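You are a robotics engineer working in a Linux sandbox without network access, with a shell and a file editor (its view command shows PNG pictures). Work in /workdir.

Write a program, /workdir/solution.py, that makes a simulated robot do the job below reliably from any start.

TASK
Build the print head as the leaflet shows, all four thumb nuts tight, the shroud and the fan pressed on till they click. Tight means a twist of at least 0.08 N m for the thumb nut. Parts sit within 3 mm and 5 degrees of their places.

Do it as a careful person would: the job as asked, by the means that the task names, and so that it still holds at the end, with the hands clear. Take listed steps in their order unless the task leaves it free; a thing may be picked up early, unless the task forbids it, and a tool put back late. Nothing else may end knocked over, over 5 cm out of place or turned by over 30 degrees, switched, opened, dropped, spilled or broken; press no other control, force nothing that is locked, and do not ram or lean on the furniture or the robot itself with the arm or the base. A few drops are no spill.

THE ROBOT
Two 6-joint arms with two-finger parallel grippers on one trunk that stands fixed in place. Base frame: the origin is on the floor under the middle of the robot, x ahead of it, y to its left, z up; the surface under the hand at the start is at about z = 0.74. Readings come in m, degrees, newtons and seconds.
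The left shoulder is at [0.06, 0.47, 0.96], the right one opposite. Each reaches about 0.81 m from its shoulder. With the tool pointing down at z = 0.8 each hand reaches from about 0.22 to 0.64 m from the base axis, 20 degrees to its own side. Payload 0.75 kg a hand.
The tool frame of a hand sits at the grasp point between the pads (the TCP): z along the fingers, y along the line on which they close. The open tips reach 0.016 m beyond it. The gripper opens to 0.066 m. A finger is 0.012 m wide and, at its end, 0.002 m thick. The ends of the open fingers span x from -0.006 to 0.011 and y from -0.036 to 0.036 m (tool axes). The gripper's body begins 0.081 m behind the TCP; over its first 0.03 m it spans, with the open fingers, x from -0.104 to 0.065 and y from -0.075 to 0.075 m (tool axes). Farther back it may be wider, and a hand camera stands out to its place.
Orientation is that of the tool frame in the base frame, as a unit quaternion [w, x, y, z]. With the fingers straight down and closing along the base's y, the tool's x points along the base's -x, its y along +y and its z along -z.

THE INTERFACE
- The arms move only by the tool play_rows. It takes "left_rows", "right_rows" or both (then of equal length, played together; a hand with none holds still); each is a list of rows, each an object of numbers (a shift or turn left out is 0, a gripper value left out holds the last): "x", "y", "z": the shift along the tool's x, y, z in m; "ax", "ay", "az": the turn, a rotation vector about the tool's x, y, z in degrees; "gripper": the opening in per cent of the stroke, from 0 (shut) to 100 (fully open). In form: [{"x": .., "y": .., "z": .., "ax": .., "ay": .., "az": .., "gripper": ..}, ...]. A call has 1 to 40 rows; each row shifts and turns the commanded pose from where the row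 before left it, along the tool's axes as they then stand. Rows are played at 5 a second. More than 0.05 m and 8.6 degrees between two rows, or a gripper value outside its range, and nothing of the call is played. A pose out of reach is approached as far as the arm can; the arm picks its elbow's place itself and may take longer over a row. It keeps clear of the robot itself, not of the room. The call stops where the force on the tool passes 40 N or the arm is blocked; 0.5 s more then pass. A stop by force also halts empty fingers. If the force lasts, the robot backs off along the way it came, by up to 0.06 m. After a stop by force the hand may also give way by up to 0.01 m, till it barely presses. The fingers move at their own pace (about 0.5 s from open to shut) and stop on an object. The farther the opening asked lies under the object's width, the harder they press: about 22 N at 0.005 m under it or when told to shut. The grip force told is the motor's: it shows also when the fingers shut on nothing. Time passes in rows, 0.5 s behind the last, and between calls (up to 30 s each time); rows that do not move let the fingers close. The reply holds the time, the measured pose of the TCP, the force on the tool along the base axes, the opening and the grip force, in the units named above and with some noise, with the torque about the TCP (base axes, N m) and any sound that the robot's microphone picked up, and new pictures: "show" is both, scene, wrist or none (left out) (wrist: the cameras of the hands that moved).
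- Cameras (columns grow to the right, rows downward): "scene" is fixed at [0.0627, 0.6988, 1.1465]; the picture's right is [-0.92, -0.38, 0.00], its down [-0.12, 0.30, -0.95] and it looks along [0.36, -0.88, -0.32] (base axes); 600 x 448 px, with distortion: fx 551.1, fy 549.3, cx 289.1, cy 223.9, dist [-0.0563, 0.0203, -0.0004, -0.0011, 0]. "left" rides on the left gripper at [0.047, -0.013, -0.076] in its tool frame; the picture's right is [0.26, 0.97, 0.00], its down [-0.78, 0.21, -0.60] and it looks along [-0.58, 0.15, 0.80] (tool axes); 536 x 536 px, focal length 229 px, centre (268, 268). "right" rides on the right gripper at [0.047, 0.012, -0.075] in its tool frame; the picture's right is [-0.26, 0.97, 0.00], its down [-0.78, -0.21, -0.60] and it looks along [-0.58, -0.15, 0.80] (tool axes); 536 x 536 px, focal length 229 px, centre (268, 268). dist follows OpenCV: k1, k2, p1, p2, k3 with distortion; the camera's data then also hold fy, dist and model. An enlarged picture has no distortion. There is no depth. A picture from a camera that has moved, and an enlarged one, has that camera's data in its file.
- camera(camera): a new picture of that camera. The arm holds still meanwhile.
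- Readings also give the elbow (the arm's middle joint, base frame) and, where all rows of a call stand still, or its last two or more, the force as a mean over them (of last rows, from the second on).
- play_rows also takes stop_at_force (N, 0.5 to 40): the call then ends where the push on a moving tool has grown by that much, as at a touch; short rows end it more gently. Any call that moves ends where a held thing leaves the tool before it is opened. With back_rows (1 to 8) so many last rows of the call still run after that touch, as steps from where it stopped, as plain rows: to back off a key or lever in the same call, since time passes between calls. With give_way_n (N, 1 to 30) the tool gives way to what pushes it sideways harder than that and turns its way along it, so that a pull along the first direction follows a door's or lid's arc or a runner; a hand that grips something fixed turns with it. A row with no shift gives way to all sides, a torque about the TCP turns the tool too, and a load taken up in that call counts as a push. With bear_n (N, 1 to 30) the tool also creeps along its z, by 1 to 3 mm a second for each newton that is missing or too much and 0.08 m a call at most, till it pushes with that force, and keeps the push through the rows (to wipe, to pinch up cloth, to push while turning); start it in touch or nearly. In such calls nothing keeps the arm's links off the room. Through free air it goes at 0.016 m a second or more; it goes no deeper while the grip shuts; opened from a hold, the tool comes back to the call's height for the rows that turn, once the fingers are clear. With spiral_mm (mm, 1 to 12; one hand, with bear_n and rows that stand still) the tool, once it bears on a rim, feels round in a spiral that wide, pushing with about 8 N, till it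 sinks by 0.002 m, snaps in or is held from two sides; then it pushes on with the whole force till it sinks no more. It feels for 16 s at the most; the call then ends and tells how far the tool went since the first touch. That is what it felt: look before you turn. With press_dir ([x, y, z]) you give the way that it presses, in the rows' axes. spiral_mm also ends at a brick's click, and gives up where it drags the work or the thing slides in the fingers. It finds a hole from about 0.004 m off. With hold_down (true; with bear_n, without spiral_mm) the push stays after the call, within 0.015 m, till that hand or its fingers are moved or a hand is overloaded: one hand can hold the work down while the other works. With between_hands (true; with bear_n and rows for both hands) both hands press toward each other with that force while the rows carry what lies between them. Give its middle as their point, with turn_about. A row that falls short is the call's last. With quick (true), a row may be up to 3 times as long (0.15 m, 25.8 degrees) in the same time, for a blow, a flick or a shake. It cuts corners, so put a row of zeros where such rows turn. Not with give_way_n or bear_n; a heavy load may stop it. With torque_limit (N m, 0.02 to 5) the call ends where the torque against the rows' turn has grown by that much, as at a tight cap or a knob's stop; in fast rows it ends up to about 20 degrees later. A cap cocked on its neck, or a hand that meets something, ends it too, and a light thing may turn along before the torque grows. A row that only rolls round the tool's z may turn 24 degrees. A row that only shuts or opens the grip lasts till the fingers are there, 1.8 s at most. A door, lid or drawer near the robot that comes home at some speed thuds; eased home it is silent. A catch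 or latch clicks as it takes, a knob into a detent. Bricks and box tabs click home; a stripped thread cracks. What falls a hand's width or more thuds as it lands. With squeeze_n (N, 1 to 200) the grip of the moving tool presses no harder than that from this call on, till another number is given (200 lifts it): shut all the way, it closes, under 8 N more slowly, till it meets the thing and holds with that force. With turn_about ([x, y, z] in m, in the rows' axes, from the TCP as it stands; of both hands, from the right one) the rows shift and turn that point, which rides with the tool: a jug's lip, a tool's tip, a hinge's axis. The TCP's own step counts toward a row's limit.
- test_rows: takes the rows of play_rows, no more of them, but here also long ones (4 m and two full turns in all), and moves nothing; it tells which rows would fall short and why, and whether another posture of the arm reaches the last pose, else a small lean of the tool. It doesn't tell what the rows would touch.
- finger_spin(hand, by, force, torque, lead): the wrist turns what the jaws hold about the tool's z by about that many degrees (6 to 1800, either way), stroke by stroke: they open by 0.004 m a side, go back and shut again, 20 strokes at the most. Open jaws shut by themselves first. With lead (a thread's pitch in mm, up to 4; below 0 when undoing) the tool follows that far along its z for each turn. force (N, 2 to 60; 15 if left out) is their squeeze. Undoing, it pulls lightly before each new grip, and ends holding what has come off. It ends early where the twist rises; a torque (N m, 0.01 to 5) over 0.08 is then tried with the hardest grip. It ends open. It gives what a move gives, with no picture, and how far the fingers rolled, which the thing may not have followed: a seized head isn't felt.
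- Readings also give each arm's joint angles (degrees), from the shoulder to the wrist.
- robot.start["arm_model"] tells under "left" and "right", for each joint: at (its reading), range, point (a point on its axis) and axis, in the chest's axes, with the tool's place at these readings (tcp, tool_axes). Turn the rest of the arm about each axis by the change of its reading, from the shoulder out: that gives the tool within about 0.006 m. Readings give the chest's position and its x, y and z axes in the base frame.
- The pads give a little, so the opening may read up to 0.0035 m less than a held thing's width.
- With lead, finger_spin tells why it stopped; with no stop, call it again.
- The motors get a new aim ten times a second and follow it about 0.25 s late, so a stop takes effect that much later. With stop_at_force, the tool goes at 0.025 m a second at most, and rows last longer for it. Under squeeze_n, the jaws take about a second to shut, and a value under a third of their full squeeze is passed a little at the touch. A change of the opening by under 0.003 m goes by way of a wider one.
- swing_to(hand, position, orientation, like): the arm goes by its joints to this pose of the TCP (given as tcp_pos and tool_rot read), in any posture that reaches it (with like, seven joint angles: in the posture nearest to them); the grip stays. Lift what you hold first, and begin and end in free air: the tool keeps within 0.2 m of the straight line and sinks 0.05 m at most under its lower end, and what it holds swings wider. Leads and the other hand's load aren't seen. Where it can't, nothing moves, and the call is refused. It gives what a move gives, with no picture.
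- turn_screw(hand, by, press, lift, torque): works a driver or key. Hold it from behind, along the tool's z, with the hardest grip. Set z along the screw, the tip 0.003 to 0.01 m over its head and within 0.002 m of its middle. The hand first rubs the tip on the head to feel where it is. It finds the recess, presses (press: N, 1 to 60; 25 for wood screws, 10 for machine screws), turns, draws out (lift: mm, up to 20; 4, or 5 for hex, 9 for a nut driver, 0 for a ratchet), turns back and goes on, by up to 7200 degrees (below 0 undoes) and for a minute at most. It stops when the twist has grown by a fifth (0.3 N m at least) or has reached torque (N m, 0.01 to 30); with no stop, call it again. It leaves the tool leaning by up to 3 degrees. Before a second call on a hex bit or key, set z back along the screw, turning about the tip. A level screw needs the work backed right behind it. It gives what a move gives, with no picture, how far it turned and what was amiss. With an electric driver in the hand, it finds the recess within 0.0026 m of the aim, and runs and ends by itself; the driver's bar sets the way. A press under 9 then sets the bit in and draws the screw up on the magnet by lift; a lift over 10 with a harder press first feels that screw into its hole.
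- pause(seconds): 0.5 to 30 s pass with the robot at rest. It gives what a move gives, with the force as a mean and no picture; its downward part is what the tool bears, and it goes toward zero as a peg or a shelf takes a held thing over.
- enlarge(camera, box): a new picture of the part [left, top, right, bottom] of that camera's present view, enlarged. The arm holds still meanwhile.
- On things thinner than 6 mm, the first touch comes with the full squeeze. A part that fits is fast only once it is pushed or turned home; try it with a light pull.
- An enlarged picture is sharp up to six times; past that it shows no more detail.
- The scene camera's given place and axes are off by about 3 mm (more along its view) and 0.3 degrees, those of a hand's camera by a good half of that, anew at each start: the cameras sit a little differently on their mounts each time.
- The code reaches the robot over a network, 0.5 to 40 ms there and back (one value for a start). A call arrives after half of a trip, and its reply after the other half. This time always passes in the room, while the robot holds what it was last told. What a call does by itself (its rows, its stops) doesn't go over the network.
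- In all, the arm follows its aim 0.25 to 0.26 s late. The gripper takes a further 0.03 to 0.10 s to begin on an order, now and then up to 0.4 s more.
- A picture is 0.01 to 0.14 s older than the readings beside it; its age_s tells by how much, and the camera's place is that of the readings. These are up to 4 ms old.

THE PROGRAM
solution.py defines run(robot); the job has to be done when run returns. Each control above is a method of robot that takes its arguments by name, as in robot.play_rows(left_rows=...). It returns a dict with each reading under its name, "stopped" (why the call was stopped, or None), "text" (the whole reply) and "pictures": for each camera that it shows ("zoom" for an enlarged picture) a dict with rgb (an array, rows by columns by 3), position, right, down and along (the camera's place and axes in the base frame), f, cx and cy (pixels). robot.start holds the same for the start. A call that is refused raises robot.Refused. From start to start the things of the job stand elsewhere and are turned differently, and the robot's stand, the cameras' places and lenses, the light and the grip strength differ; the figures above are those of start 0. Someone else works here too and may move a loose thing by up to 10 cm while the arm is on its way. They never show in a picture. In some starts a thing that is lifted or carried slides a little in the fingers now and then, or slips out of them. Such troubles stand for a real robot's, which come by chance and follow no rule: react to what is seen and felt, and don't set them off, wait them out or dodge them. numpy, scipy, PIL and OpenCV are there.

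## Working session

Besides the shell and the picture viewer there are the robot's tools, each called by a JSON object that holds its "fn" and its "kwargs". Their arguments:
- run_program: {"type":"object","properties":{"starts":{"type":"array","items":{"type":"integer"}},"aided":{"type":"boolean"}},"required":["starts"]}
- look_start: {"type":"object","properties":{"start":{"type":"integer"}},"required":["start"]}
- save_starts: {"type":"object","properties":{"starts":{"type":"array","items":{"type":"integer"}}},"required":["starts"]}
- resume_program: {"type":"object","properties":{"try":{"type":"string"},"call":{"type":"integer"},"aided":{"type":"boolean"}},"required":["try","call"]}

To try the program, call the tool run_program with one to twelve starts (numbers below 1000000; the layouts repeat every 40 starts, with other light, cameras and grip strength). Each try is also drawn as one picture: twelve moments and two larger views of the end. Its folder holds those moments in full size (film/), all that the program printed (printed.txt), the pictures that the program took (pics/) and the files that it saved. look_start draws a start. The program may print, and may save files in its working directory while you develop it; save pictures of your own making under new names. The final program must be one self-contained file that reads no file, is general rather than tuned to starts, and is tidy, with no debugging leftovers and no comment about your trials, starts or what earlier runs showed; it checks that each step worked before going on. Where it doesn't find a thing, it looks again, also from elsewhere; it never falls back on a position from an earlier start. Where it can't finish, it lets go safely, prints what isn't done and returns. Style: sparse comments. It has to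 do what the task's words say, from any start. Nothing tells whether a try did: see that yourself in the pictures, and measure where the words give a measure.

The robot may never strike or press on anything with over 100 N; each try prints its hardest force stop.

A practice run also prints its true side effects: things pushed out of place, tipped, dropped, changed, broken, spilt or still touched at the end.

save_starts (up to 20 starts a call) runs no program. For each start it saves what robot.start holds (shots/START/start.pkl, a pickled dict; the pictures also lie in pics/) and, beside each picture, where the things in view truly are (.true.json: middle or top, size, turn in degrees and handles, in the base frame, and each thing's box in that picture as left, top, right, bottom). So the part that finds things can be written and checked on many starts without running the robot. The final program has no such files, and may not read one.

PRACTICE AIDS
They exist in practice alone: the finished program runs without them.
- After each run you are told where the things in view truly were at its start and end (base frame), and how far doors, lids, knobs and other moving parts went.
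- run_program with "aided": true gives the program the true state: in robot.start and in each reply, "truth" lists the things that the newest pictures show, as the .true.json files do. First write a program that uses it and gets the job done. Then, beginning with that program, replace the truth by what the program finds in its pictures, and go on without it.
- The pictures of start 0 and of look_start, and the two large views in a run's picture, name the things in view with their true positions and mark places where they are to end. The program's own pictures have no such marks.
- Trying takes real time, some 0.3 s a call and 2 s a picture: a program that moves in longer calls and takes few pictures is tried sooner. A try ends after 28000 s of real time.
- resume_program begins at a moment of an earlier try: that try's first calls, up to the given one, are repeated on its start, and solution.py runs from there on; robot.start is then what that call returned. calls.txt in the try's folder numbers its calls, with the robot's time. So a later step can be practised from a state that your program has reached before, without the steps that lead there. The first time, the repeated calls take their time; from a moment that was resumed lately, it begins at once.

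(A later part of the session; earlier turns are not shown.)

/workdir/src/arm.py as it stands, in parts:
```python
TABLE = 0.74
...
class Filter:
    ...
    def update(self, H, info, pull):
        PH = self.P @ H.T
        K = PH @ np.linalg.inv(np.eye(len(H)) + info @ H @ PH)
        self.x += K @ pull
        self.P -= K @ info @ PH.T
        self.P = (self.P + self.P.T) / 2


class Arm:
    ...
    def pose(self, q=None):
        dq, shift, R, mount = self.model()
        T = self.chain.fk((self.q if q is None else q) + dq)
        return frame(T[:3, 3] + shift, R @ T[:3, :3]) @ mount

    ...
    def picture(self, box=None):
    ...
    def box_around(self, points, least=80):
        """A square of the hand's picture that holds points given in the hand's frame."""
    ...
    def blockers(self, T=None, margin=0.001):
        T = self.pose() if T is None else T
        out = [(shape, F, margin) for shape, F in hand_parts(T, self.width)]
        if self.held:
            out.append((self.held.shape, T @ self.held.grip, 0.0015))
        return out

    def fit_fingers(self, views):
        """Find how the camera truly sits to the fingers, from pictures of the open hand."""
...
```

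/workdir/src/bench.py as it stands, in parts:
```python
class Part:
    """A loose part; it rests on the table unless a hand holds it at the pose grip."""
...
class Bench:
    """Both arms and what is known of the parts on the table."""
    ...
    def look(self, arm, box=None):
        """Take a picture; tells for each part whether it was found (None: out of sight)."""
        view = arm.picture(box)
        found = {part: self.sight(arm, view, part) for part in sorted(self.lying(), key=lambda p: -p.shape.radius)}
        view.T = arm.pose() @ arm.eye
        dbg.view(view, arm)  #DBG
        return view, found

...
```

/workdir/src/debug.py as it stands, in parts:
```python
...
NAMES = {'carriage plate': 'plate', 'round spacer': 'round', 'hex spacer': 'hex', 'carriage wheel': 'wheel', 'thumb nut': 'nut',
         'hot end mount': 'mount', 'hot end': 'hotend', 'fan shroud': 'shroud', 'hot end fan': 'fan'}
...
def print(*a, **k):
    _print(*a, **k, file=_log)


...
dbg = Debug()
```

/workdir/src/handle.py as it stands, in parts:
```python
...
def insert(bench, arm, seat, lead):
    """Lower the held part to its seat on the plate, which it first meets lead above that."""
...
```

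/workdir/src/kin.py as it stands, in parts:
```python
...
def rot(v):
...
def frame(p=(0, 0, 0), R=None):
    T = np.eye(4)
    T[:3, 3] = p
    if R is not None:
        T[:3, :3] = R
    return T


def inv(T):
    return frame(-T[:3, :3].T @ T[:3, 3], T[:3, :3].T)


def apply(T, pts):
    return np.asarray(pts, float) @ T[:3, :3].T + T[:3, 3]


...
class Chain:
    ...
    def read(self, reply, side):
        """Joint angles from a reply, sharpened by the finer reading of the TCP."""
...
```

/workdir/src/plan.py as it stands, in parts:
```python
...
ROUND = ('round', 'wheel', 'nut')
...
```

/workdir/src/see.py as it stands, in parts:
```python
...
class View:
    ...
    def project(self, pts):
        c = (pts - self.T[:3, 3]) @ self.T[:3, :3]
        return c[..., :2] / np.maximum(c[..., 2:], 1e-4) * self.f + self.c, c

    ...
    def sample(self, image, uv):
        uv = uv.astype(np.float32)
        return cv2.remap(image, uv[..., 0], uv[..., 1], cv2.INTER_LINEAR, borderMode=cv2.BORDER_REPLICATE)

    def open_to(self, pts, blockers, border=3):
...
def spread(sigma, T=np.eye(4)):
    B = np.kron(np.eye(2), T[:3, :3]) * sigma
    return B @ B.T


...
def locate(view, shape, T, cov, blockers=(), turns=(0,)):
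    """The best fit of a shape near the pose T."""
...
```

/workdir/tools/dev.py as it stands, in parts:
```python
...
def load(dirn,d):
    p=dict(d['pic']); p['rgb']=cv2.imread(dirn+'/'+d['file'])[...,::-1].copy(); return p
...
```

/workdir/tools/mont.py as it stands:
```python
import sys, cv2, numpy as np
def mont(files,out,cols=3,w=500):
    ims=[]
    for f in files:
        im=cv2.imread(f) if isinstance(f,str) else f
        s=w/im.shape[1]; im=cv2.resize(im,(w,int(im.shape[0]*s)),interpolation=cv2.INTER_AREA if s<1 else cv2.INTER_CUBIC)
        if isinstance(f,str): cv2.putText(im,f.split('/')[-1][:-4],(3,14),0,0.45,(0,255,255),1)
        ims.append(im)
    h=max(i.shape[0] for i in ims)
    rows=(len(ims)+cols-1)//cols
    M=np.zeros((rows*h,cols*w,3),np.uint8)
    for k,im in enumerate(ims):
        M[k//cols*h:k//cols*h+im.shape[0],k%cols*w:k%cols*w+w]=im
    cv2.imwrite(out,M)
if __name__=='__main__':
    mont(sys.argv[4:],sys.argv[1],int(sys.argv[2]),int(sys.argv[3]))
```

{"fn": "run_program", "kwargs": {"starts": [1,2,3,5,7,9,12,16,18,19], "aided": true}}

```text
start 1: the program ran to its end; ended at 39 s after 114 calls; force stops 0; side effects: none; picture: runs/029_start1/film.png
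truly, at the start (base frame, m): carriage plate middle [0.467, 0.008, 0.76], turned 114.0 degrees; round spacer middle [0.379, 0.167, 0.744], turned 85.0 degrees; carriage wheel middle [0.361, 0.089, 0.745], turned -123.0 degrees; round spacer middle [0.411, 0.108, 0.744], turned -94.0 degrees; carriage wheel middle [0.29, -0.037, 0.745], turned -162.0 degrees; hex spacer middle [0.358, 0.195, 0.744], turned -4.0 degrees; carriage wheel middle [0.271, -0.16, 0.745], turned 64.0 degrees; hex spacer middle [0.334, 0.296, 0.744], turned -85.0 degrees; carriage wheel middle [0.61, -0.078, 0.745], turned 3.0 degrees; hot end mount middle [0.49, 0.181, 0.753], turned -77.0 degrees; hot end middle [0.594, 0.015, 0.751], turned -47.0 degrees; thumb nut middle [0.318, -0.309, 0.745], turned 37.0 degrees; thumb nut middle [0.604, -0.13, 0.745], turned 118.0 degrees; thumb nut middle [0.372, -0.355, 0.745], turned -133.0 degrees; thumb nut middle [0.544, -0.12, 0.745], turned 18.0 degrees; fan shroud middle [0.596, 0.106, 0.755], turned -151.0 degrees
truly, at the end (base frame, m): carriage plate middle [0.467, 0.008, 0.76], turned 114.0 degrees; round spacer middle [0.379, 0.167, 0.744], turned 85.0 degrees; carriage wheel middle [0.361, 0.089, 0.745], turned -123.0 degrees; round spacer middle [0.411, 0.108, 0.744], turned -94.0 degrees; carriage wheel middle [0.29, -0.037, 0.745], turned -162.0 degrees; hex spacer middle [0.358, 0.195, 0.744], turned -4.0 degrees; carriage wheel middle [0.271, -0.16, 0.745], turned 64.0 degrees; hex spacer middle [0.334, 0.296, 0.744], turned -85.0 degrees; carriage wheel middle [0.61, -0.078, 0.745], turned 3.0 degrees; hot end mount middle [0.49, 0.181, 0.753], turned -77.0 degrees; hot end middle [0.594, 0.015, 0.751], turned -47.0 degrees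; thumb nut middle [0.318, -0.309, 0.745], turned 37.0 degrees; thumb nut middle [0.604, -0.13, 0.745], turned 118.0 degrees; thumb nut middle [0.372, -0.355, 0.745], turned -133.0 degrees; thumb nut middle [0.544, -0.12, 0.745], turned 18.0 degrees; fan shroud middle [0.596, 0.106, 0.755], turned -151.0 degrees

start 2: the program ran to its end; ended at 43 s after 114 calls; force stops 0; side effects: none; picture: runs/029_start2/film.png
truly, at the start (base frame, m): carriage plate middle [0.571, 0.015, 0.76], turned 38.0 degrees; round spacer middle [0.268, -0.193, 0.744], turned 148.0 degrees; carriage wheel middle [0.418, -0.323, 0.745], turned 6.0 degrees; round spacer middle [0.499, -0.095, 0.744], turned -57.0 degrees; carriage wheel middle [0.597, -0.155, 0.745], turned -92.0 degrees; hex spacer middle [0.337, 0.117, 0.744], turned 0.0 degrees; carriage wheel middle [0.251, -0.102, 0.745], turned -13.0 degrees; hex spacer middle [0.289, -0.128, 0.744], turned -40.0 degrees; carriage wheel middle [0.615, -0.284, 0.745], turned 138.0 degrees; hot end mount middle [0.416, 0.011, 0.753], turned -128.0 degrees; hot end middle [0.467, 0.12, 0.751], turned -80.0 degrees; thumb nut middle [0.259, -0.238, 0.745], turned 17.0 degrees; thumb nut middle [0.402, -0.102, 0.745], turned -33.0 degrees; thumb nut middle [0.275, 0.096, 0.745], turned 13.0 degrees; thumb nut middle [0.372, -0.185, 0.745], turned 60.0 degrees; fan shroud middle [0.307, -0.071, 0.755], turned 82.0 degrees
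truly, at the end (base frame, m): carriage plate middle [0.571, 0.015, 0.76], turned 38.0 degrees; round spacer middle [0.268, -0.193, 0.744], turned 148.0 degrees; carriage wheel middle [0.418, -0.323, 0.745], turned 6.0 degrees; round spacer middle [0.499, -0.095, 0.744], turned -57.0 degrees; carriage wheel middle [0.597, -0.155, 0.745], turned -92.0 degrees; hex spacer middle [0.337, 0.117, 0.744], turned 0.0 degrees; carriage wheel middle [0.251, -0.102, 0.745], turned -13.0 degrees; hex spacer middle [0.289, -0.128, 0.744], turned -40.0 degrees; carriage wheel middle [0.615, -0.284, 0.745], turned 138.0 degrees; hot end mount middle [0.416, 0.011, 0.753], turned -128.0 degrees; hot end middle [0.467, 0.12, 0.751], turned -80.0 degrees; thumb nut middle [0.259, -0.238, 0.745], turned 17.0 degrees; thumb nut middle [0.402, -0.102, 0.745], turned -33.0 degrees; thumb nut middle [0.275, 0.096, 0.745], turned 13.0 degrees; thumb nut middle [0.372, -0.185, 0.745], turned 60.0 degrees; fan shroud middle [0.307, -0.071, 0.755], turned 82.0 degrees

start 3: the program ran to its end; ended at 43 s after 114 calls; force stops 0; side effects: none; picture: runs/029_start3/film.png
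truly, at the start (base frame, m): carriage plate middle [0.551, 0.367, 0.76], turned -170.0 degrees; round spacer middle [0.336, 0.136, 0.744], turned 45.0 degrees; carriage wheel middle [0.422, 0.381, 0.745], turned -31.0 degrees; round spacer middle [0.422, 0.318, 0.744], turned 153.0 degrees; carriage wheel middle [0.37, 0.024, 0.745], turned -146.0 degrees; hex spacer middle [0.263, 0.185, 0.744], turned 70.0 degrees; carriage wheel middle [0.474, 0.118, 0.745], turned -105.0 degrees; hex spacer middle [0.435, 0.131, 0.744], turned 101.0 degrees; carriage wheel middle [0.284, 0.227, 0.745], turned -59.0 degrees; hot end mount middle [0.419, 0.227, 0.753], turned 11.0 degrees; hot end middle [0.276, 0.112, 0.751], turned -159.0 degrees; thumb nut middle [0.558, -0.189, 0.745], turned 19.0 degrees; thumb nut middle [0.475, -0.089, 0.745], turned -130.0 degrees; thumb nut middle [0.398, -0.04, 0.745], turned 1.0 degrees; thumb nut middle [0.372, -0.096, 0.745], turned 61.0 degrees; fan shroud middle [0.551, 0.083, 0.755], turned -143.0 degrees
truly, at the end (base frame, m): carriage plate middle [0.551, 0.367, 0.76], turned -170.0 degrees; round spacer middle [0.336, 0.136, 0.744], turned 45.0 degrees; carriage wheel middle [0.422, 0.381, 0.745], turned -31.0 degrees; round spacer middle [0.422, 0.318, 0.744], turned 153.0 degrees; carriage wheel middle [0.37, 0.024, 0.745], turned -146.0 degrees; hex spacer middle [0.263, 0.185, 0.744], turned 70.0 degrees; carriage wheel middle [0.474, 0.118, 0.745], turned -105.0 degrees; hex spacer middle [0.435, 0.131, 0.744], turned 101.0 degrees; carriage wheel middle [0.284, 0.227, 0.745], turned -59.0 degrees; hot end mount middle [0.419, 0.227, 0.753], turned 11.0 degrees; hot end middle [0.276, 0.112, 0.751], turned -159.0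 degrees; thumb nut middle [0.558, -0.189, 0.745], turned 19.0 degrees; thumb nut middle [0.475, -0.089, 0.745], turned -130.0 degrees; thumb nut middle [0.398, -0.04, 0.745], turned 1.0 degrees; thumb nut middle [0.372, -0.096, 0.745], turned 61.0 degrees; fan shroud middle [0.551, 0.083, 0.755], turned -143.0 degrees

start 5: the program ran to its end; ended at 41 s after 114 calls; force stops 0; side effects: none; picture: runs/029_start5/film.png
truly, at the start (base frame, m): carriage plate middle [0.456, -0.006, 0.76], turned -90.0 degrees; round spacer middle [0.273, 0.013, 0.744], turned -120.0 degrees; carriage wheel middle [0.462, -0.232, 0.745], turned 89.0 degrees; round spacer middle [0.553, 0.092, 0.744], turned 62.0 degrees; carriage wheel middle [0.356, -0.127, 0.745], turned -111.0 degrees; hex spacer middle [0.531, 0.041, 0.744], turned 51.0 degrees; carriage wheel middle [0.437, -0.142, 0.745], turned 63.0 degrees; hex spacer middle [0.292, 0.245, 0.744], turned 126.0 degrees; carriage wheel middle [0.634, 0.059, 0.745], turned -95.0 degrees; hot end mount middle [0.441, 0.182, 0.753], turned -11.0 degrees; hot end middle [0.596, -0.018, 0.751], turned 57.0 degrees; thumb nut middle [0.451, -0.093, 0.745], turned -162.0 degrees; thumb nut middle [0.501, -0.098, 0.745], turned -3.0 degrees; thumb nut middle [0.365, -0.06, 0.745], turned -23.0 degrees; thumb nut middle [0.588, 0.058, 0.745], turned 7.0 degrees; fan shroud middle [0.541, -0.196, 0.755], turned 159.0 degrees
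truly, at the end (base frame, m): carriage plate middle [0.456, -0.006, 0.76], turned -90.0 degrees; round spacer middle [0.273, 0.013, 0.744], turned -120.0 degrees; carriage wheel middle [0.462, -0.232, 0.745], turned 89.0 degrees; round spacer middle [0.553, 0.092, 0.744], turned 62.0 degrees; carriage wheel middle [0.356, -0.127, 0.745], turned -111.0 degrees; hex spacer middle [0.531, 0.041, 0.744], turned 51.0 degrees; carriage wheel middle [0.437, -0.142, 0.745], turned 63.0 degrees; hex spacer middle [0.292, 0.245, 0.744], turned 126.0 degrees; carriage wheel middle [0.634, 0.059, 0.745], turned -95.0 degrees; hot end mount middle [0.441, 0.182, 0.753], turned -11.0 degrees; hot end middle [0.596, -0.018, 0.751], turned 57.0 degrees; thumb nut middle [0.451, -0.093, 0.745], turned -162.0 degrees; thumb nut middle [0.501, -0.098, 0.745], turned -3.0 degrees; thumb nut middle [0.365, -0.06, 0.745], turned -23.0 degrees; thumb nut middle [0.588, 0.058, 0.745], turned 7.0 degrees; fan shroud middle [0.541, -0.196, 0.755], turned 159.0 degrees

start 7: the program ran to its end; ended at 40 s after 114 calls; force stops 0; side effects: none; picture: runs/029_start7/film.png
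truly, at the start (base frame, m): carriage plate middle [0.405, -0.001, 0.76], turned 151.0 degrees; round spacer middle [0.378, 0.213, 0.744], turned -54.0 degrees; carriage wheel middle [0.336, -0.364, 0.745], turned -21.0 degrees; round spacer middle [0.512, 0.041, 0.744], turned -106.0 degrees; carriage wheel middle [0.245, 0.02, 0.745], turned -17.0 degrees; hex spacer middle [0.304, -0.027, 0.744], turned -30.0 degrees; carriage wheel middle [0.368, -0.225, 0.745], turned 30.0 degrees; hex spacer middle [0.356, 0.13, 0.744], turned 71.0 degrees; carriage wheel middle [0.407, -0.116, 0.745], turned 55.0 degrees; hot end mount middle [0.543, 0.227, 0.753], turned -87.0 degrees; hot end middle [0.309, 0.209, 0.751], turned -147.0 degrees; thumb nut middle [0.544, 0.002, 0.745], turned -142.0 degrees; thumb nut middle [0.577, -0.197, 0.745], turned 14.0 degrees; thumb nut middle [0.267, -0.155, 0.745], turned -108.0 degrees; thumb nut middle [0.565, 0.043, 0.745], turned 104.0 degrees; fan shroud middle [0.477, -0.117, 0.755], turned 8.0 degrees
truly, at the end (base frame, m): carriage plate middle [0.405, -0.001, 0.76], turned 151.0 degrees; round spacer middle [0.378, 0.213, 0.744], turned -54.0 degrees; carriage wheel middle [0.336, -0.364, 0.745], turned -21.0 degrees; carriage wheel middle [0.245, 0.02, 0.745], turned -17.0 degrees; hex spacer middle [0.304, -0.027, 0.744], turned -30.0 degrees; carriage wheel middle [0.368, -0.225, 0.745], turned 30.0 degrees; hex spacer middle [0.356, 0.13, 0.744], turned 71.0 degrees; carriage wheel middle [0.407, -0.116, 0.745], turned 55.0 degrees; hot end mount middle [0.543, 0.227, 0.753], turned -87.0 degrees; hot end middle [0.309, 0.209, 0.751], turned -147.0 degrees; thumb nut middle [0.267, -0.155, 0.745], turned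 -108.0 degrees; thumb nut middle [0.565, 0.043, 0.745], turned 104.0 degrees; fan shroud middle [0.477, -0.117, 0.755], turned 8.0 degrees; hot end fan middle [0.25, -0.277, 0.745], turned -45.0 degrees; guide post middle [0.405, 0.479, 0.776], turned -90.0 degrees; blue plug middle [0.413, -0.395, 0.746], turned -90.0 degrees

start 9: the program ran to its end; ended at 41 s after 114 calls; force stops 0; side effects: none; picture: runs/029_start9/film.png
truly, at the start (base frame, m): carriage plate middle [0.519, 0.004, 0.76], turned -147.0 degrees; round spacer middle [0.349, 0.207, 0.744], turned 136.0 degrees; carriage wheel middle [0.654, -0.172, 0.745], turned 36.0 degrees; round spacer middle [0.433, 0.095, 0.744], turned 36.0 degrees; carriage wheel middle [0.466, -0.355, 0.745], turned -118.0 degrees; hex spacer middle [0.304, 0.198, 0.744], turned 74.0 degrees; carriage wheel middle [0.663, -0.239, 0.745], turned -6.0 degrees; hex spacer middle [0.528, 0.146, 0.744], turned 61.0 degrees; carriage wheel middle [0.621, -0.086, 0.745], turned 162.0 degrees; hot end mount middle [0.605, 0.289, 0.753], turned 58.0 degrees; hot end middle [0.605, 0.144, 0.751], turned 97.0 degrees; thumb nut middle [0.352, 0.035, 0.745], turned 119.0 degrees; thumb nut middle [0.347, -0.17, 0.745], turned -110.0 degrees; thumb nut middle [0.517, -0.125, 0.745], turned -146.0 degrees; thumb nut middle [0.311, 0.085, 0.745], turned -30.0 degrees; fan shroud middle [0.513, -0.253, 0.755], turned -22.0 degrees
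truly, at the end (base frame, m): carriage plate middle [0.519, 0.004, 0.76], turned -147.0 degrees; round spacer middle [0.349, 0.207, 0.744], turned 136.0 degrees; carriage wheel middle [0.654, -0.172, 0.745], turned 36.0 degrees; round spacer middle [0.433, 0.095, 0.744], turned 36.0 degrees; hex spacer middle [0.304, 0.198, 0.744], turned 74.0 degrees; carriage wheel middle [0.663, -0.239, 0.745], turned -6.0 degrees; hex spacer middle [0.528, 0.146, 0.744], turned 61.0 degrees; carriage wheel middle [0.621, -0.086, 0.745], turned 162.0 degrees; hot end mount middle [0.605, 0.289, 0.753], turned 58.0 degrees; hot end middle [0.605, 0.144, 0.751], turned 97.0 degrees; thumb nut middle [0.352, 0.035, 0.745], turned 119.0 degrees; thumb nut middle [0.347, -0.17, 0.745], turned -110.0 degrees; thumb nut middle [0.517, -0.125, 0.745], turned -146.0 degrees; thumb nut middle [0.311, 0.085, 0.745], turned -30.0 degrees; fan shroud middle [0.513, -0.253, 0.755], turned -22.0 degrees; hot end fan middle [0.441, -0.112, 0.745], turned 113.0 degrees

start 12: the program ran to its end; ended at 39 s after 114 calls; force stops 0; side effects: none; picture: runs/029_start12/film.png
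truly, at the start (base frame, m): carriage plate middle [0.518, -0.06, 0.76], turned 14.0 degrees; round spacer middle [0.381, 0.252, 0.744], turned 173.0 degrees; carriage wheel middle [0.376, 0.123, 0.745], turned 83.0 degrees; round spacer middle [0.45, 0.09, 0.744], turned 50.0 degrees; carriage wheel middle [0.589, -0.148, 0.745], turned 156.0 degrees; hex spacer middle [0.44, 0.237, 0.744], turned 122.0 degrees; carriage wheel middle [0.357, -0.086, 0.745], turned -73.0 degrees; hex spacer middle [0.392, -0.038, 0.744], turned 155.0 degrees; carriage wheel middle [0.291, 0.198, 0.745], turned 12.0 degrees; hot end mount middle [0.582, 0.243, 0.753], turned -45.0 degrees; hot end middle [0.451, 0.153, 0.751], turned 19.0 degrees; thumb nut middle [0.391, 0.182, 0.745], turned -151.0 degrees; thumb nut middle [0.382, -0.163, 0.745], turned -164.0 degrees; thumb nut middle [0.33, 0.098, 0.745], turned -140.0 degrees; thumb nut middle [0.509, -0.15, 0.745], turned -14.0 degrees; fan shroud middle [0.561, 0.118, 0.755], turned -147.0 degrees
truly, at the end (base frame, m): carriage plate middle [0.518, -0.06, 0.76], turned 14.0 degrees; round spacer middle [0.381, 0.252, 0.744], turned 173.0 degrees; carriage wheel middle [0.376, 0.123, 0.745], turned 83.0 degrees; round spacer middle [0.45, 0.09, 0.744], turned 50.0 degrees; hex spacer middle [0.44, 0.237, 0.744], turned 122.0 degrees; carriage wheel middle [0.357, -0.086, 0.745], turned -73.0 degrees; hex spacer middle [0.392, -0.038, 0.744], turned 155.0 degrees; carriage wheel middle [0.291, 0.198, 0.745], turned 12.0 degrees; hot end mount middle [0.582, 0.243, 0.753], turned -45.0 degrees; hot end middle [0.451, 0.153, 0.751], turned 19.0 degrees; thumb nut middle [0.391, 0.182, 0.745], turned -151.0 degrees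; thumb nut middle [0.382, -0.163, 0.745], turned -164.0 degrees; thumb nut middle [0.33, 0.098, 0.745], turned -140.0 degrees; thumb nut middle [0.509, -0.15, 0.745], turned -14.0 degrees; fan shroud middle [0.561, 0.118, 0.755], turned -147.0 degrees; hot end fan middle [0.573, -0.28, 0.745], turned 53.0 degrees

start 16: the program ran to its end; ended at 40 s after 114 calls; force stops 0; side effects: none; picture: runs/029_start16/film.png
truly, at the start (base frame, m): carriage plate middle [0.526, 0.099, 0.76], turned -93.0 degrees; round spacer middle [0.42, 0.096, 0.744], turned -34.0 degrees; carriage wheel middle [0.366, -0.115, 0.745], turned 113.0 degrees; round spacer middle [0.583, 0.293, 0.744], turned 70.0 degrees; carriage wheel middle [0.656, -0.232, 0.745], turned -162.0 degrees; hex spacer middle [0.451, 0.022, 0.744], turned 62.0 degrees; carriage wheel middle [0.392, 0.024, 0.745], turned -178.0 degrees; hex spacer middle [0.296, 0.402, 0.744], turned -25.0 degrees; carriage wheel middle [0.323, 0.154, 0.745], turned 43.0 degrees; hot end mount middle [0.431, 0.313, 0.753], turned -27.0 degrees; hot end middle [0.529, -0.071, 0.751], turned -109.0 degrees; thumb nut middle [0.56, -0.02, 0.745], turned -101.0 degrees; thumb nut middle [0.642, -0.153, 0.745], turned 78.0 degrees; thumb nut middle [0.425, -0.025, 0.745], turned -119.0 degrees; thumb nut middle [0.403, 0.133, 0.745], turned -82.0 degrees; fan shroud middle [0.508, -0.291, 0.755], turned -13.0 degrees
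truly, at the end (base frame, m): carriage plate middle [0.526, 0.099, 0.76], turned -93.0 degrees; round spacer middle [0.42, 0.096, 0.744], turned -34.0 degrees; carriage wheel middle [0.366, -0.115, 0.745], turned 113.0 degrees; round spacer middle [0.583, 0.293, 0.744], turned 70.0 degrees; carriage wheel middle [0.656, -0.232, 0.745], turned -162.0 degrees; hex spacer middle [0.451, 0.022, 0.744], turned 62.0 degrees; carriage wheel middle [0.392, 0.024, 0.745], turned -178.0 degrees; hex spacer middle [0.296, 0.402, 0.744], turned -25.0 degrees; carriage wheel middle [0.323, 0.154, 0.745], turned 43.0 degrees; hot end mount middle [0.431, 0.313, 0.753], turned -27.0 degrees; hot end middle [0.529, -0.071, 0.751], turned -109.0 degrees; thumb nut middle [0.56, -0.02, 0.745], turned -101.0 degrees; thumb nut middle [0.642, -0.153, 0.745], turned 78.0 degrees; thumb nut middle [0.425, -0.025, 0.745], turned -119.0 degrees; thumb nut middle [0.403, 0.133, 0.745], turned -82.0 degrees; fan shroud middle [0.508, -0.291, 0.755], turned -13.0 degrees

start 18: the program ran to its end; ended at 39 s after 114 calls; force stops 0; side effects: none; picture: runs/029_start18/film.png
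truly, at the start (base frame, m): carriage plate middle [0.455, 0.097, 0.76], turned -43.0 degrees; round spacer middle [0.576, 0.258, 0.744], turned 116.0 degrees; carriage wheel middle [0.389, -0.044, 0.745], turned 4.0 degrees; round spacer middle [0.341, 0.081, 0.744], turned 177.0 degrees; carriage wheel middle [0.446, -0.042, 0.745], turned 31.0 degrees; hex spacer middle [0.353, 0.141, 0.744], turned -130.0 degrees; carriage wheel middle [0.337, -0.087, 0.745], turned 92.0 degrees; hex spacer middle [0.665, 0.119, 0.744], turned -21.0 degrees; carriage wheel middle [0.581, 0.035, 0.745], turned 159.0 degrees; hot end mount middle [0.415, 0.31, 0.753], turned -52.0 degrees; hot end middle [0.335, 0.203, 0.751], turned -92.0 degrees; thumb nut middle [0.567, -0.203, 0.745], turned -96.0 degrees; thumb nut middle [0.39, -0.208, 0.745], turned -73.0 degrees; thumb nut middle [0.651, -0.153, 0.745], turned -40.0 degrees; thumb nut middle [0.417, -0.129, 0.745], turned 50.0 degrees; fan shroud middle [0.523, -0.127, 0.755], turned 62.0 degrees
truly, at the end (base frame, m): carriage plate middle [0.455, 0.097, 0.76], turned -43.0 degrees; round spacer middle [0.576, 0.258, 0.744], turned 116.0 degrees; carriage wheel middle [0.389, -0.044, 0.745], turned 4.0 degrees; round spacer middle [0.341, 0.081, 0.744], turned 177.0 degrees; carriage wheel middle [0.446, -0.042, 0.745], turned 31.0 degrees; hex spacer middle [0.353, 0.141, 0.744], turned -130.0 degrees; carriage wheel middle [0.337, -0.087, 0.745], turned 92.0 degrees; hex spacer middle [0.665, 0.119, 0.744], turned -21.0 degrees; carriage wheel middle [0.581, 0.035, 0.745], turned 159.0 degrees; hot end mount middle [0.415, 0.31, 0.753], turned -52.0 degrees; hot end middle [0.335, 0.203, 0.751], turned -92.0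 degrees; thumb nut middle [0.39, -0.208, 0.745], turned -73.0 degrees; thumb nut middle [0.651, -0.153, 0.745], turned -40.0 degrees; thumb nut middle [0.417, -0.129, 0.745], turned 50.0 degrees; fan shroud middle [0.523, -0.127, 0.755], turned 62.0 degrees; hot end fan middle [0.578, 0.131, 0.745], turned 74.0 degrees

start 19: the program ran to its end; ended at 39 s after 114 calls; force stops 0; side effects: none; picture: runs/029_start19/film.png
truly, at the start (base frame, m): carriage plate middle [0.466, 0.113, 0.76], turned -166.0 degrees; carriage wheel middle [0.438, -0.251, 0.745], turned 116.0 degrees; round spacer middle [0.341, 0.289, 0.744], turned -139.0 degrees; carriage wheel middle [0.482, -0.029, 0.745], turned -90.0 degrees; hex spacer middle [0.589, 0.005, 0.744], turned -170.0 degrees; carriage wheel middle [0.421, -0.023, 0.745], turned -126.0 degrees; hex spacer middle [0.346, 0.105, 0.744], turned -82.0 degrees; carriage wheel middle [0.668, -0.248, 0.745], turned -134.0 degrees; hot end mount middle [0.524, 0.245, 0.753], turned -105.0 degrees; hot end middle [0.328, -0.119, 0.751], turned 164.0 degrees; thumb nut middle [0.374, 0.003, 0.745], turned 140.0 degrees; thumb nut middle [0.421, -0.335, 0.745], turned -26.0 degrees; thumb nut middle [0.331, 0.025, 0.745], turned -23.0 degrees; thumb nut middle [0.647, 0.052, 0.745], turned 110.0 degrees; fan shroud middle [0.402, -0.139, 0.755], turned -119.0 degrees; hot end fan middle [0.502, -0.171, 0.745], turned -167.0 degrees
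truly, at the end (base frame, m): carriage plate middle [0.466, 0.113, 0.76], turned -166.0 degrees; carriage wheel middle [0.438, -0.251, 0.745], turned 116.0 degrees; round spacer middle [0.341, 0.289, 0.744], turned -139.0 degrees; hex spacer middle [0.589, 0.005, 0.744], turned -170.0 degrees; carriage wheel middle [0.421, -0.023, 0.745], turned -126.0 degrees; hex spacer middle [0.346, 0.105, 0.744], turned -82.0 degrees; carriage wheel middle [0.668, -0.248, 0.745], turned -134.0 degrees; hot end mount middle [0.524, 0.245, 0.753], turned -105.0 degrees; hot end middle [0.328, -0.119, 0.751], turned 164.0 degrees; thumb nut middle [0.374, 0.003, 0.745], turned 140.0 degrees; thumb nut middle [0.421, -0.335, 0.745], turned -26.0 degrees; thumb nut middle [0.331, 0.025, 0.745], turned -23.0 degrees; thumb nut middle [0.647, 0.052, 0.745], turned 110.0 degrees; fan shroud middle [0.402, -0.139, 0.755], turned -119.0 degrees; hot end fan middle [0.502, -0.171, 0.745], turned -167.0 degrees; guide post middle [0.505, 0.429, 0.776], turned -90.0 degrees
```

```bash
cd /workdir; ls runs/029_start3 | head -20; cat > tools/sv.py <<'EOF'
import sys,pickle,numpy as np,cv2
s=sys.argv[1]
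rows=[]
for side in('left','right'):
    rows.append(np.hstack([cv2.resize(pickle.load(open(f'/workdir/runs/029_start{s}/survey_{side}_{k}.pkl','rb'))['wide']['rgb'],(390,390),interpolation=cv2.INTER_AREA) for k in range(5)]))
cv2.imwrite('/workdir/view/a.png',np.vstack(rows)[...,::-1])
EOF
python3 tools/sv.py 3; cat tools/dev.py
```

```text
calls.txt
film
film.png
log.txt
moves.pkl
pics
printed.txt
solution.py
start.pkl
survey_left_0.pkl
survey_left_1.pkl
survey_left_2.pkl
survey_left_3.pkl
survey_left_4.pkl
survey_right_0.pkl
survey_right_1.pkl
survey_right_2.pkl
survey_right_3.pkl
survey_right_4.pkl
import sys,pickle,json,os
sys.path.insert(0,'/workdir/tools')
from mont import mont
for _m in ('kin','shape','models','see','arm'): exec(open(f'/workdir/src/{_m}.py').read())
np.set_printoptions(precision=2,suppress=True,linewidth=200)
def camT(c): 
    return frame(c['position'],Rotation.from_matrix(np.array([c['right'],c['down'],c['along']]).T).as_matrix())
def load(dirn,d):
    p=dict(d['pic']); p['rgb']=cv2.imread(dirn+'/'+d['file'])[...,::-1].copy(); return p
def draw(view,bodies,scale=1,gamma=1,im=None):
    if im is None:
        im=cv2.resize((255*(view.rgb[...,::-1]/255.)**gamma).astype(np.uint8),None,fx=scale,fy=scale,interpolation=cv2.INTER_CUBIC)
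    for b in bodies:
        idx,w=view.edges(b.shape,b.T,b.blockers,2000)
        if not len(idx): continue
        _,uv,_,n=view.normals(b.shape,b.T,idx)
        for (u,v) in (uv+.5)*scale-.5: cv2.circle(im,(int(u*16),int(v*16)),14,(255,0,255),-1,cv2.LINE_AA,4)
    return im
NAMES={'carriage plate':'plate','round spacer':'round','hex spacer':'hex','carriage wheel':'wheel','thumb nut':'nut','hot end mount':'mount','hot end':'hotend','fan shroud':'shroud','hot end fan':'fan'}
def truth(s):
    th={}
    for c in ['scene','left','right']:
        for t in json.load(open(f'/workdir/shots/{s}/pics/000_{c}.true.json'))['things']:
            th[tuple(t['centre'])]=(NAMES[t['name']],frame([*t['centre'][:2],.74],rot([0,0,np.radians(t['yaw'])])))
    return list(th.values())
CAM={'left':frame([.0469,-.0127,-.076],Rotation.from_matrix(np.array([[.2552,.9669,-.0003],[-.7756,.2046,-.5971],[-.5773,.1526,.8021]]).T).as_matrix()),
     'right':frame([.0474,.0126,-.0752],Rotation.from_matrix(np.array([[-.257,.9664,-.0001],[-.7753,-.2062,-.5969],[-.577,-.1533,.8023]]).T).as_matrix())}
def fingers(S,tool,w,m=.001):
    return [(S['finger+'],tool@frame([0,w/2,0]),m),(S['finger-'],tool@frame([0,-w/2,0]),m)]
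```

View /workdir/view/a.png

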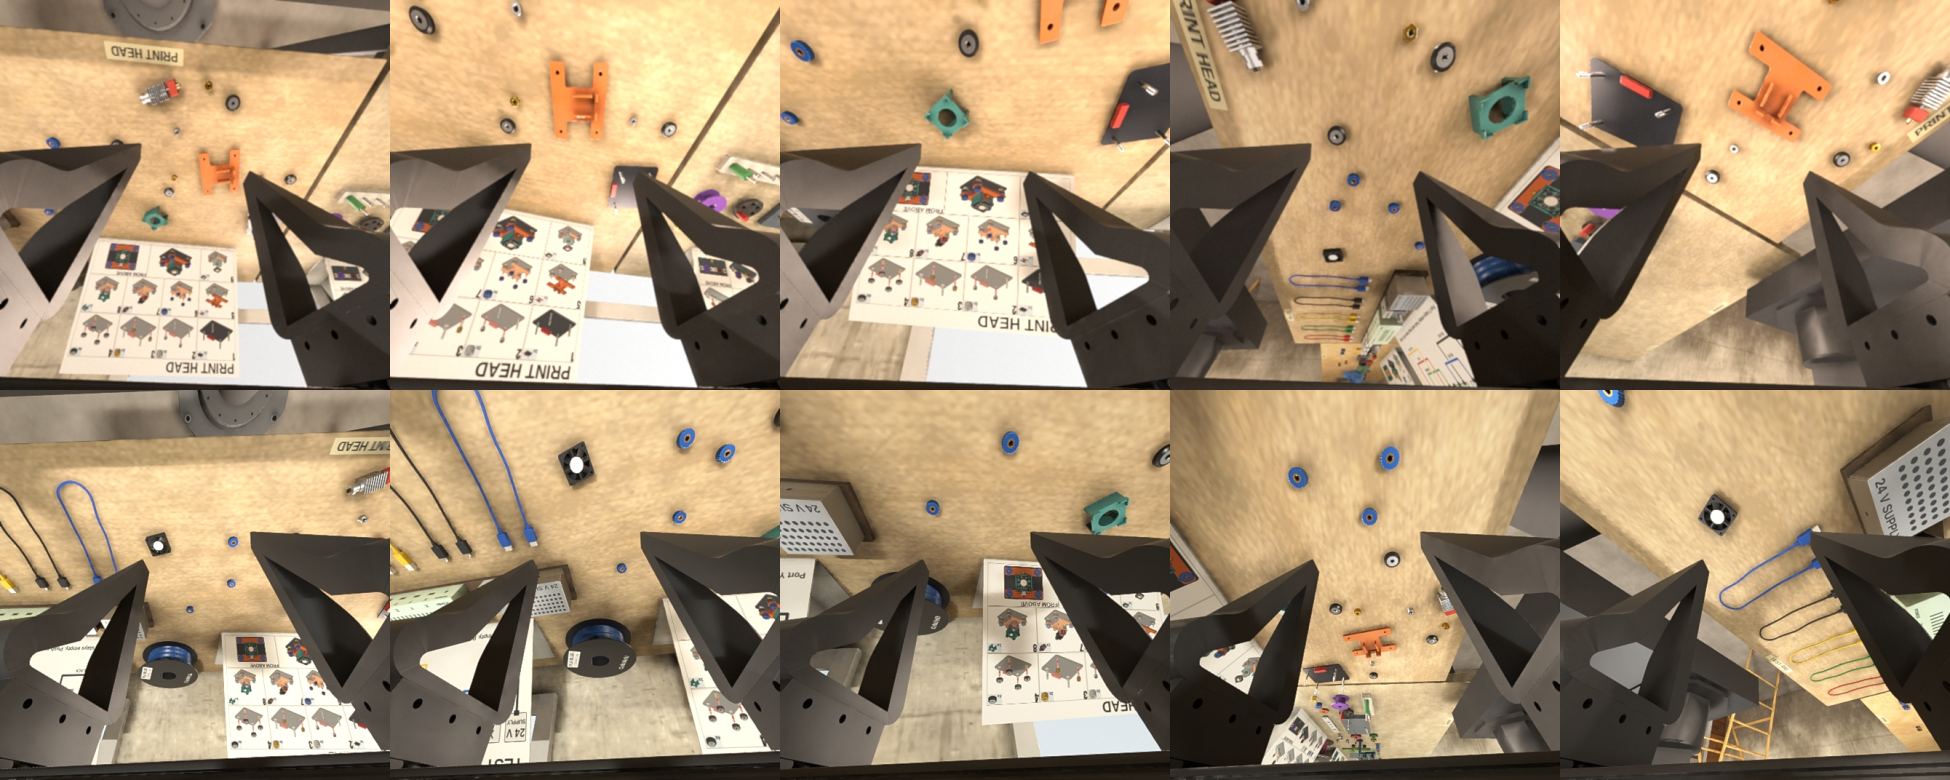

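```bash
cd /workdir; cat > tools/replay.py <<'EOF'
import sys,os,pickle,json,numpy as np,cv2,time,builtins
os.makedirs('/tmp/rp',exist_ok=True); os.chdir('/tmp/rp')
def load():
    g={'__name__':'sol'}
    for m in ['kin','shape','models','see','arm','plan','find','bench','handle','debug']:
        exec(compile(open(f'/workdir/src/{m}.py').read(),f'/workdir/src/{m}.py','exec'),g)
    return g
class Replay:
    class Refused(Exception): pass
    calls=0
    def __init__(s,n):
        s.dir=f'/workdir/runs/029_start{n}'; s.start=pickle.load(open(s.dir+'/start.pkl','rb')); s.truth=[]; s.zooms=0
        th={}
        for side in('left','right'):
            for k in range(5):
                for t in pickle.load(open(f'{s.dir}/survey_{side}_{k}.pkl','rb'))['truth']: th[tuple(t['centre'])]=t
        s.truth=list(th.values())
    def at(s,arm,k):
        s.rec=pickle.load(open(f'{s.dir}/survey_{arm.side}_{k}.pkl','rb')); arm.q=s.rec['q']; arm.width=s.rec['width']
        m=np.zeros((1608,1608,3),np.uint8)
        for box,p in s.rec['tiles']:
            im=cv2.resize(p['rgb'],(537,537),interpolation=cv2.INTER_CUBIC)
            m[box[1]*3:box[1]*3+537,box[0]*3:box[0]*3+537]=im
        s.mosaic=m
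    def camera(s,camera): return {'pictures':{camera:s.rec['wide']}}
    def enlarge(s,camera,box):
        w=s.rec['wide']; k=536/(box[2]-box[0]); s.zooms+=1
        im=cv2.resize(s.mosaic[box[1]*3:box[3]*3,box[0]*3:box[2]*3],(536,round((box[3]-box[1])*k)),interpolation=cv2.INTER_CUBIC)
        return {'pictures':{'zoom':dict(w,rgb=im,f=w['f']*k,cx=(w['cx']-box[0])*k,cy=(w['cy']-box[1])*k)}}
    def fingers(s,g,arm):
        arm.fit_fingers([g['View'](s.rec['fingers'],np.eye(4),arm.wood)])
STARTS=[1,2,3,5,7,9,12,16,18,19]
EOF
cat > tools/colours.py <<'EOF'
import sys; sys.path.insert(0,'/workdir/tools')
from replay import *
g=load(); globals().update({k:v for k,v in g.items() if k not in('print','__name__')})
g['dbg'].view=lambda *a:None
out=[]
for n in STARTS:
    r=Replay(n); b=Bench(r); dbg.robot=r
    for t in r.truth:
        kind=NAMES.get(t['name'])
        if kind: b.parts.append(Part(kind,b.filt,frame([*t['centre'][:2],TABLE],rot([0,0,np.radians(t['yaw'])])),[.001,.001,.02*(kind not in ROUND)]))
    for arm in b.arms:
        for k in range(5):
            r.at(arm,k)
            view,found=b.look(arm)
            if not k:
                r.fingers(g,arm); view,found=b.look(arm)
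                bx,p=r.rec['tiles'][4]
                if n==1: print(p['f'],p['cx'],r.enlarge(arm.side,bx)['pictures']['zoom']['f'],r.enlarge(arm.side,bx)['pictures']['zoom']['cx'])
                print(n,arm.side,len(b.parts),'wood',arm.wood,sum(bool(v) for v in found.values()),sum(v is False for v in found.values()))
            for p,ok in found.items():
                if ok and k<3:
                    z=arm.picture(arm.box_around(apply(inv(arm.pose())@p.T,p.shape.corners),80))
                    body=locate(z,p.shape,p.T,spread([.001]*3+[.01]*3),arm.blockers())
                    for name,pts in p.shape.colours:
                        pts=apply(body.T,np.array(pts)/1000); o=z.open_to(pts,arm.blockers()+[(p.shape,body.T,-.0003)])
                        if o.sum()>=2:
                            uv=z.project(pts[o])[0]
                            out.append((n,p.kind,name,body.score,np.median(z.sample(z.norm,uv[None])[0],0),np.median(z.sample(z.rgb,uv[None])[0],0),np.median(z.sample(z.rgb,uv[None])[0],0)/arm.wood))
pickle.dump(out,open('/workdir/view/colours.pkl','wb'))
for key in sorted({(o[1],o[2]) for o in out}):
    a=np.array([o[4] for o in out if (o[1],o[2])==key])+.03; s=np.array([o[3] for o in out if (o[1],o[2])==key])
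    q=lambda v:np.percentile(v,[0,5,50,95,100]).round(2)
    print(key,len(a),'score',q(s)[:3],'g',q(a[:,1]),'r/g',q(a[:,0]/a[:,1]),'b/g',q(a[:,2]/a[:,1]))
EOF
time python3 tools/colours.py
```

```text
686.4 266.5 686.3195530726257 266.5027932960894
1 left 16 wood [217. 186. 139.] 11 0
686.4 266.5 686.3195530726257 266.5027932960894
1 right 16 wood [170. 148. 116.] 9 0
2 left 16 wood [174. 144. 114.] 9 1
2 right 16 wood [176. 156. 120.] 13 0
3 left 16 wood [201. 166. 126.] 11 0
3 right 16 wood [187. 160. 124.] 4 1
5 left 16 wood [194. 161. 119.] 10 0
5 right 16 wood [185. 162. 129.] 11 1
7 left 16 wood [180. 156. 119.] 11 0
7 right 16 wood [167. 144. 110.] 10 1
9 left 16 wood [133. 114.  86.] 10 0
9 right 16 wood [157. 129.  95.] 8 1
12 left 16 wood [183. 151. 118.] 13 0
12 right 16 wood [171. 155. 126.] 6 0
16 left 16 wood [207. 190. 149.] 8 0
16 right 16 wood [190. 170. 135.] 6 1
18 left 16 wood [211. 176. 139.] 7 0
18 right 16 wood [176. 153. 124.] 11 0
19 left 17 wood [193. 174. 137.] 8 0
19 right 17 wood [194. 169. 129.] 11 0
('fan', 'dark') 3 score [0.86 0.86 0.86] g [0.23 0.24 0.28 0.35 0.36] r/g [0.89 0.89 0.9  0.94 0.94] b/g [1.16 1.17 1.2  1.28 1.29]
('fan', 'light') 3 score [0.86 0.86 0.86] g [1.43 1.44 1.51 1.53 1.53] r/g [0.89 0.89 0.9  0.9  0.9 ] b/g [1.22 1.22 1.23 1.23 1.23]
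('hex', 'brass') 48 score [0.47 0.52 0.67] g [0.32 0.33 0.64 1.25 1.54] r/g [0.88 1.02 1.15 1.24 1.28] b/g [0.24 0.32 0.43 0.63 0.87]
('hotend', 'grey') 25 score [0.48 0.49 0.56] g [0.6  0.76 1.12 1.41 1.61] r/g [0.85 0.86 0.87 0.9  0.91] b/g [1.2  1.21 1.26 1.36 1.36]
('hotend', 'red') 23 score [0.48 0.49 0.58] g [0.46 0.48 0.52 0.56 0.81] r/g [1.52 1.86 2.09 2.25 2.3 ] b/g [0.93 0.93 0.99 1.1  1.12]
('mount', 'orange') 33 score [0.71 0.76 0.84] g [0.71 0.77 0.82 0.99 1.06] r/g [1.24 1.25 1.43 1.52 1.56] b/g [0.65 0.67 0.75 0.96 1.01]
('nut', 'blue') 108 score [0.55 0.69 0.83] g [0.35 0.43 0.58 0.95 1.07] r/g [0.43 0.44 0.48 0.53 0.59] b/g [1.73 1.99 2.18 2.35 2.41]
('plate', 'dark') 46 score [0.61 0.7  0.78] g [0.22 0.23 0.31 0.54 0.89] r/g [0.86 0.87 0.89 0.93 0.94] b/g [1.15 1.25 1.32 1.37 1.39]
('plate', 'red') 31 score [0.61 0.69 0.78] g [0.4  0.42 0.51 0.81 1.06] r/g [1.33 1.49 2.31 2.62 2.7 ] b/g [1.04 1.08 1.12 1.2  1.23]
('round', 'grey') 48 score [0.36 0.44 0.6 ] g [0.48 0.56 0.85 1.48 1.56] r/g [0.85 0.87 0.9  0.93 0.97] b/g [1.11 1.14 1.25 1.3  1.31]
('shroud', 'teal') 30 score [0.62 0.66 0.72] g [0.8  0.93 1.02 1.17 1.26] r/g [0.49 0.5  0.54 0.63 0.66] b/g [1.13 1.14 1.2  1.23 1.24]
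('wheel', 'dark') 98 score [0.65 0.68 0.81] g [0.25 0.28 0.36 0.57 0.64] r/g [0.9  0.9  0.95 1.01 1.03] b/g [0.94 0.99 1.13 1.23 1.28]
('wheel', 'grey') 96 score [0.65 0.68 0.81] g [0.45 0.53 0.89 1.41 2.  ] r/g [0.86 0.87 0.9  0.94 0.96] b/g [1.06 1.14 1.23 1.3  1.33]
real	0m33.661s
user	0m33.425s
sys	0m0.835s
```

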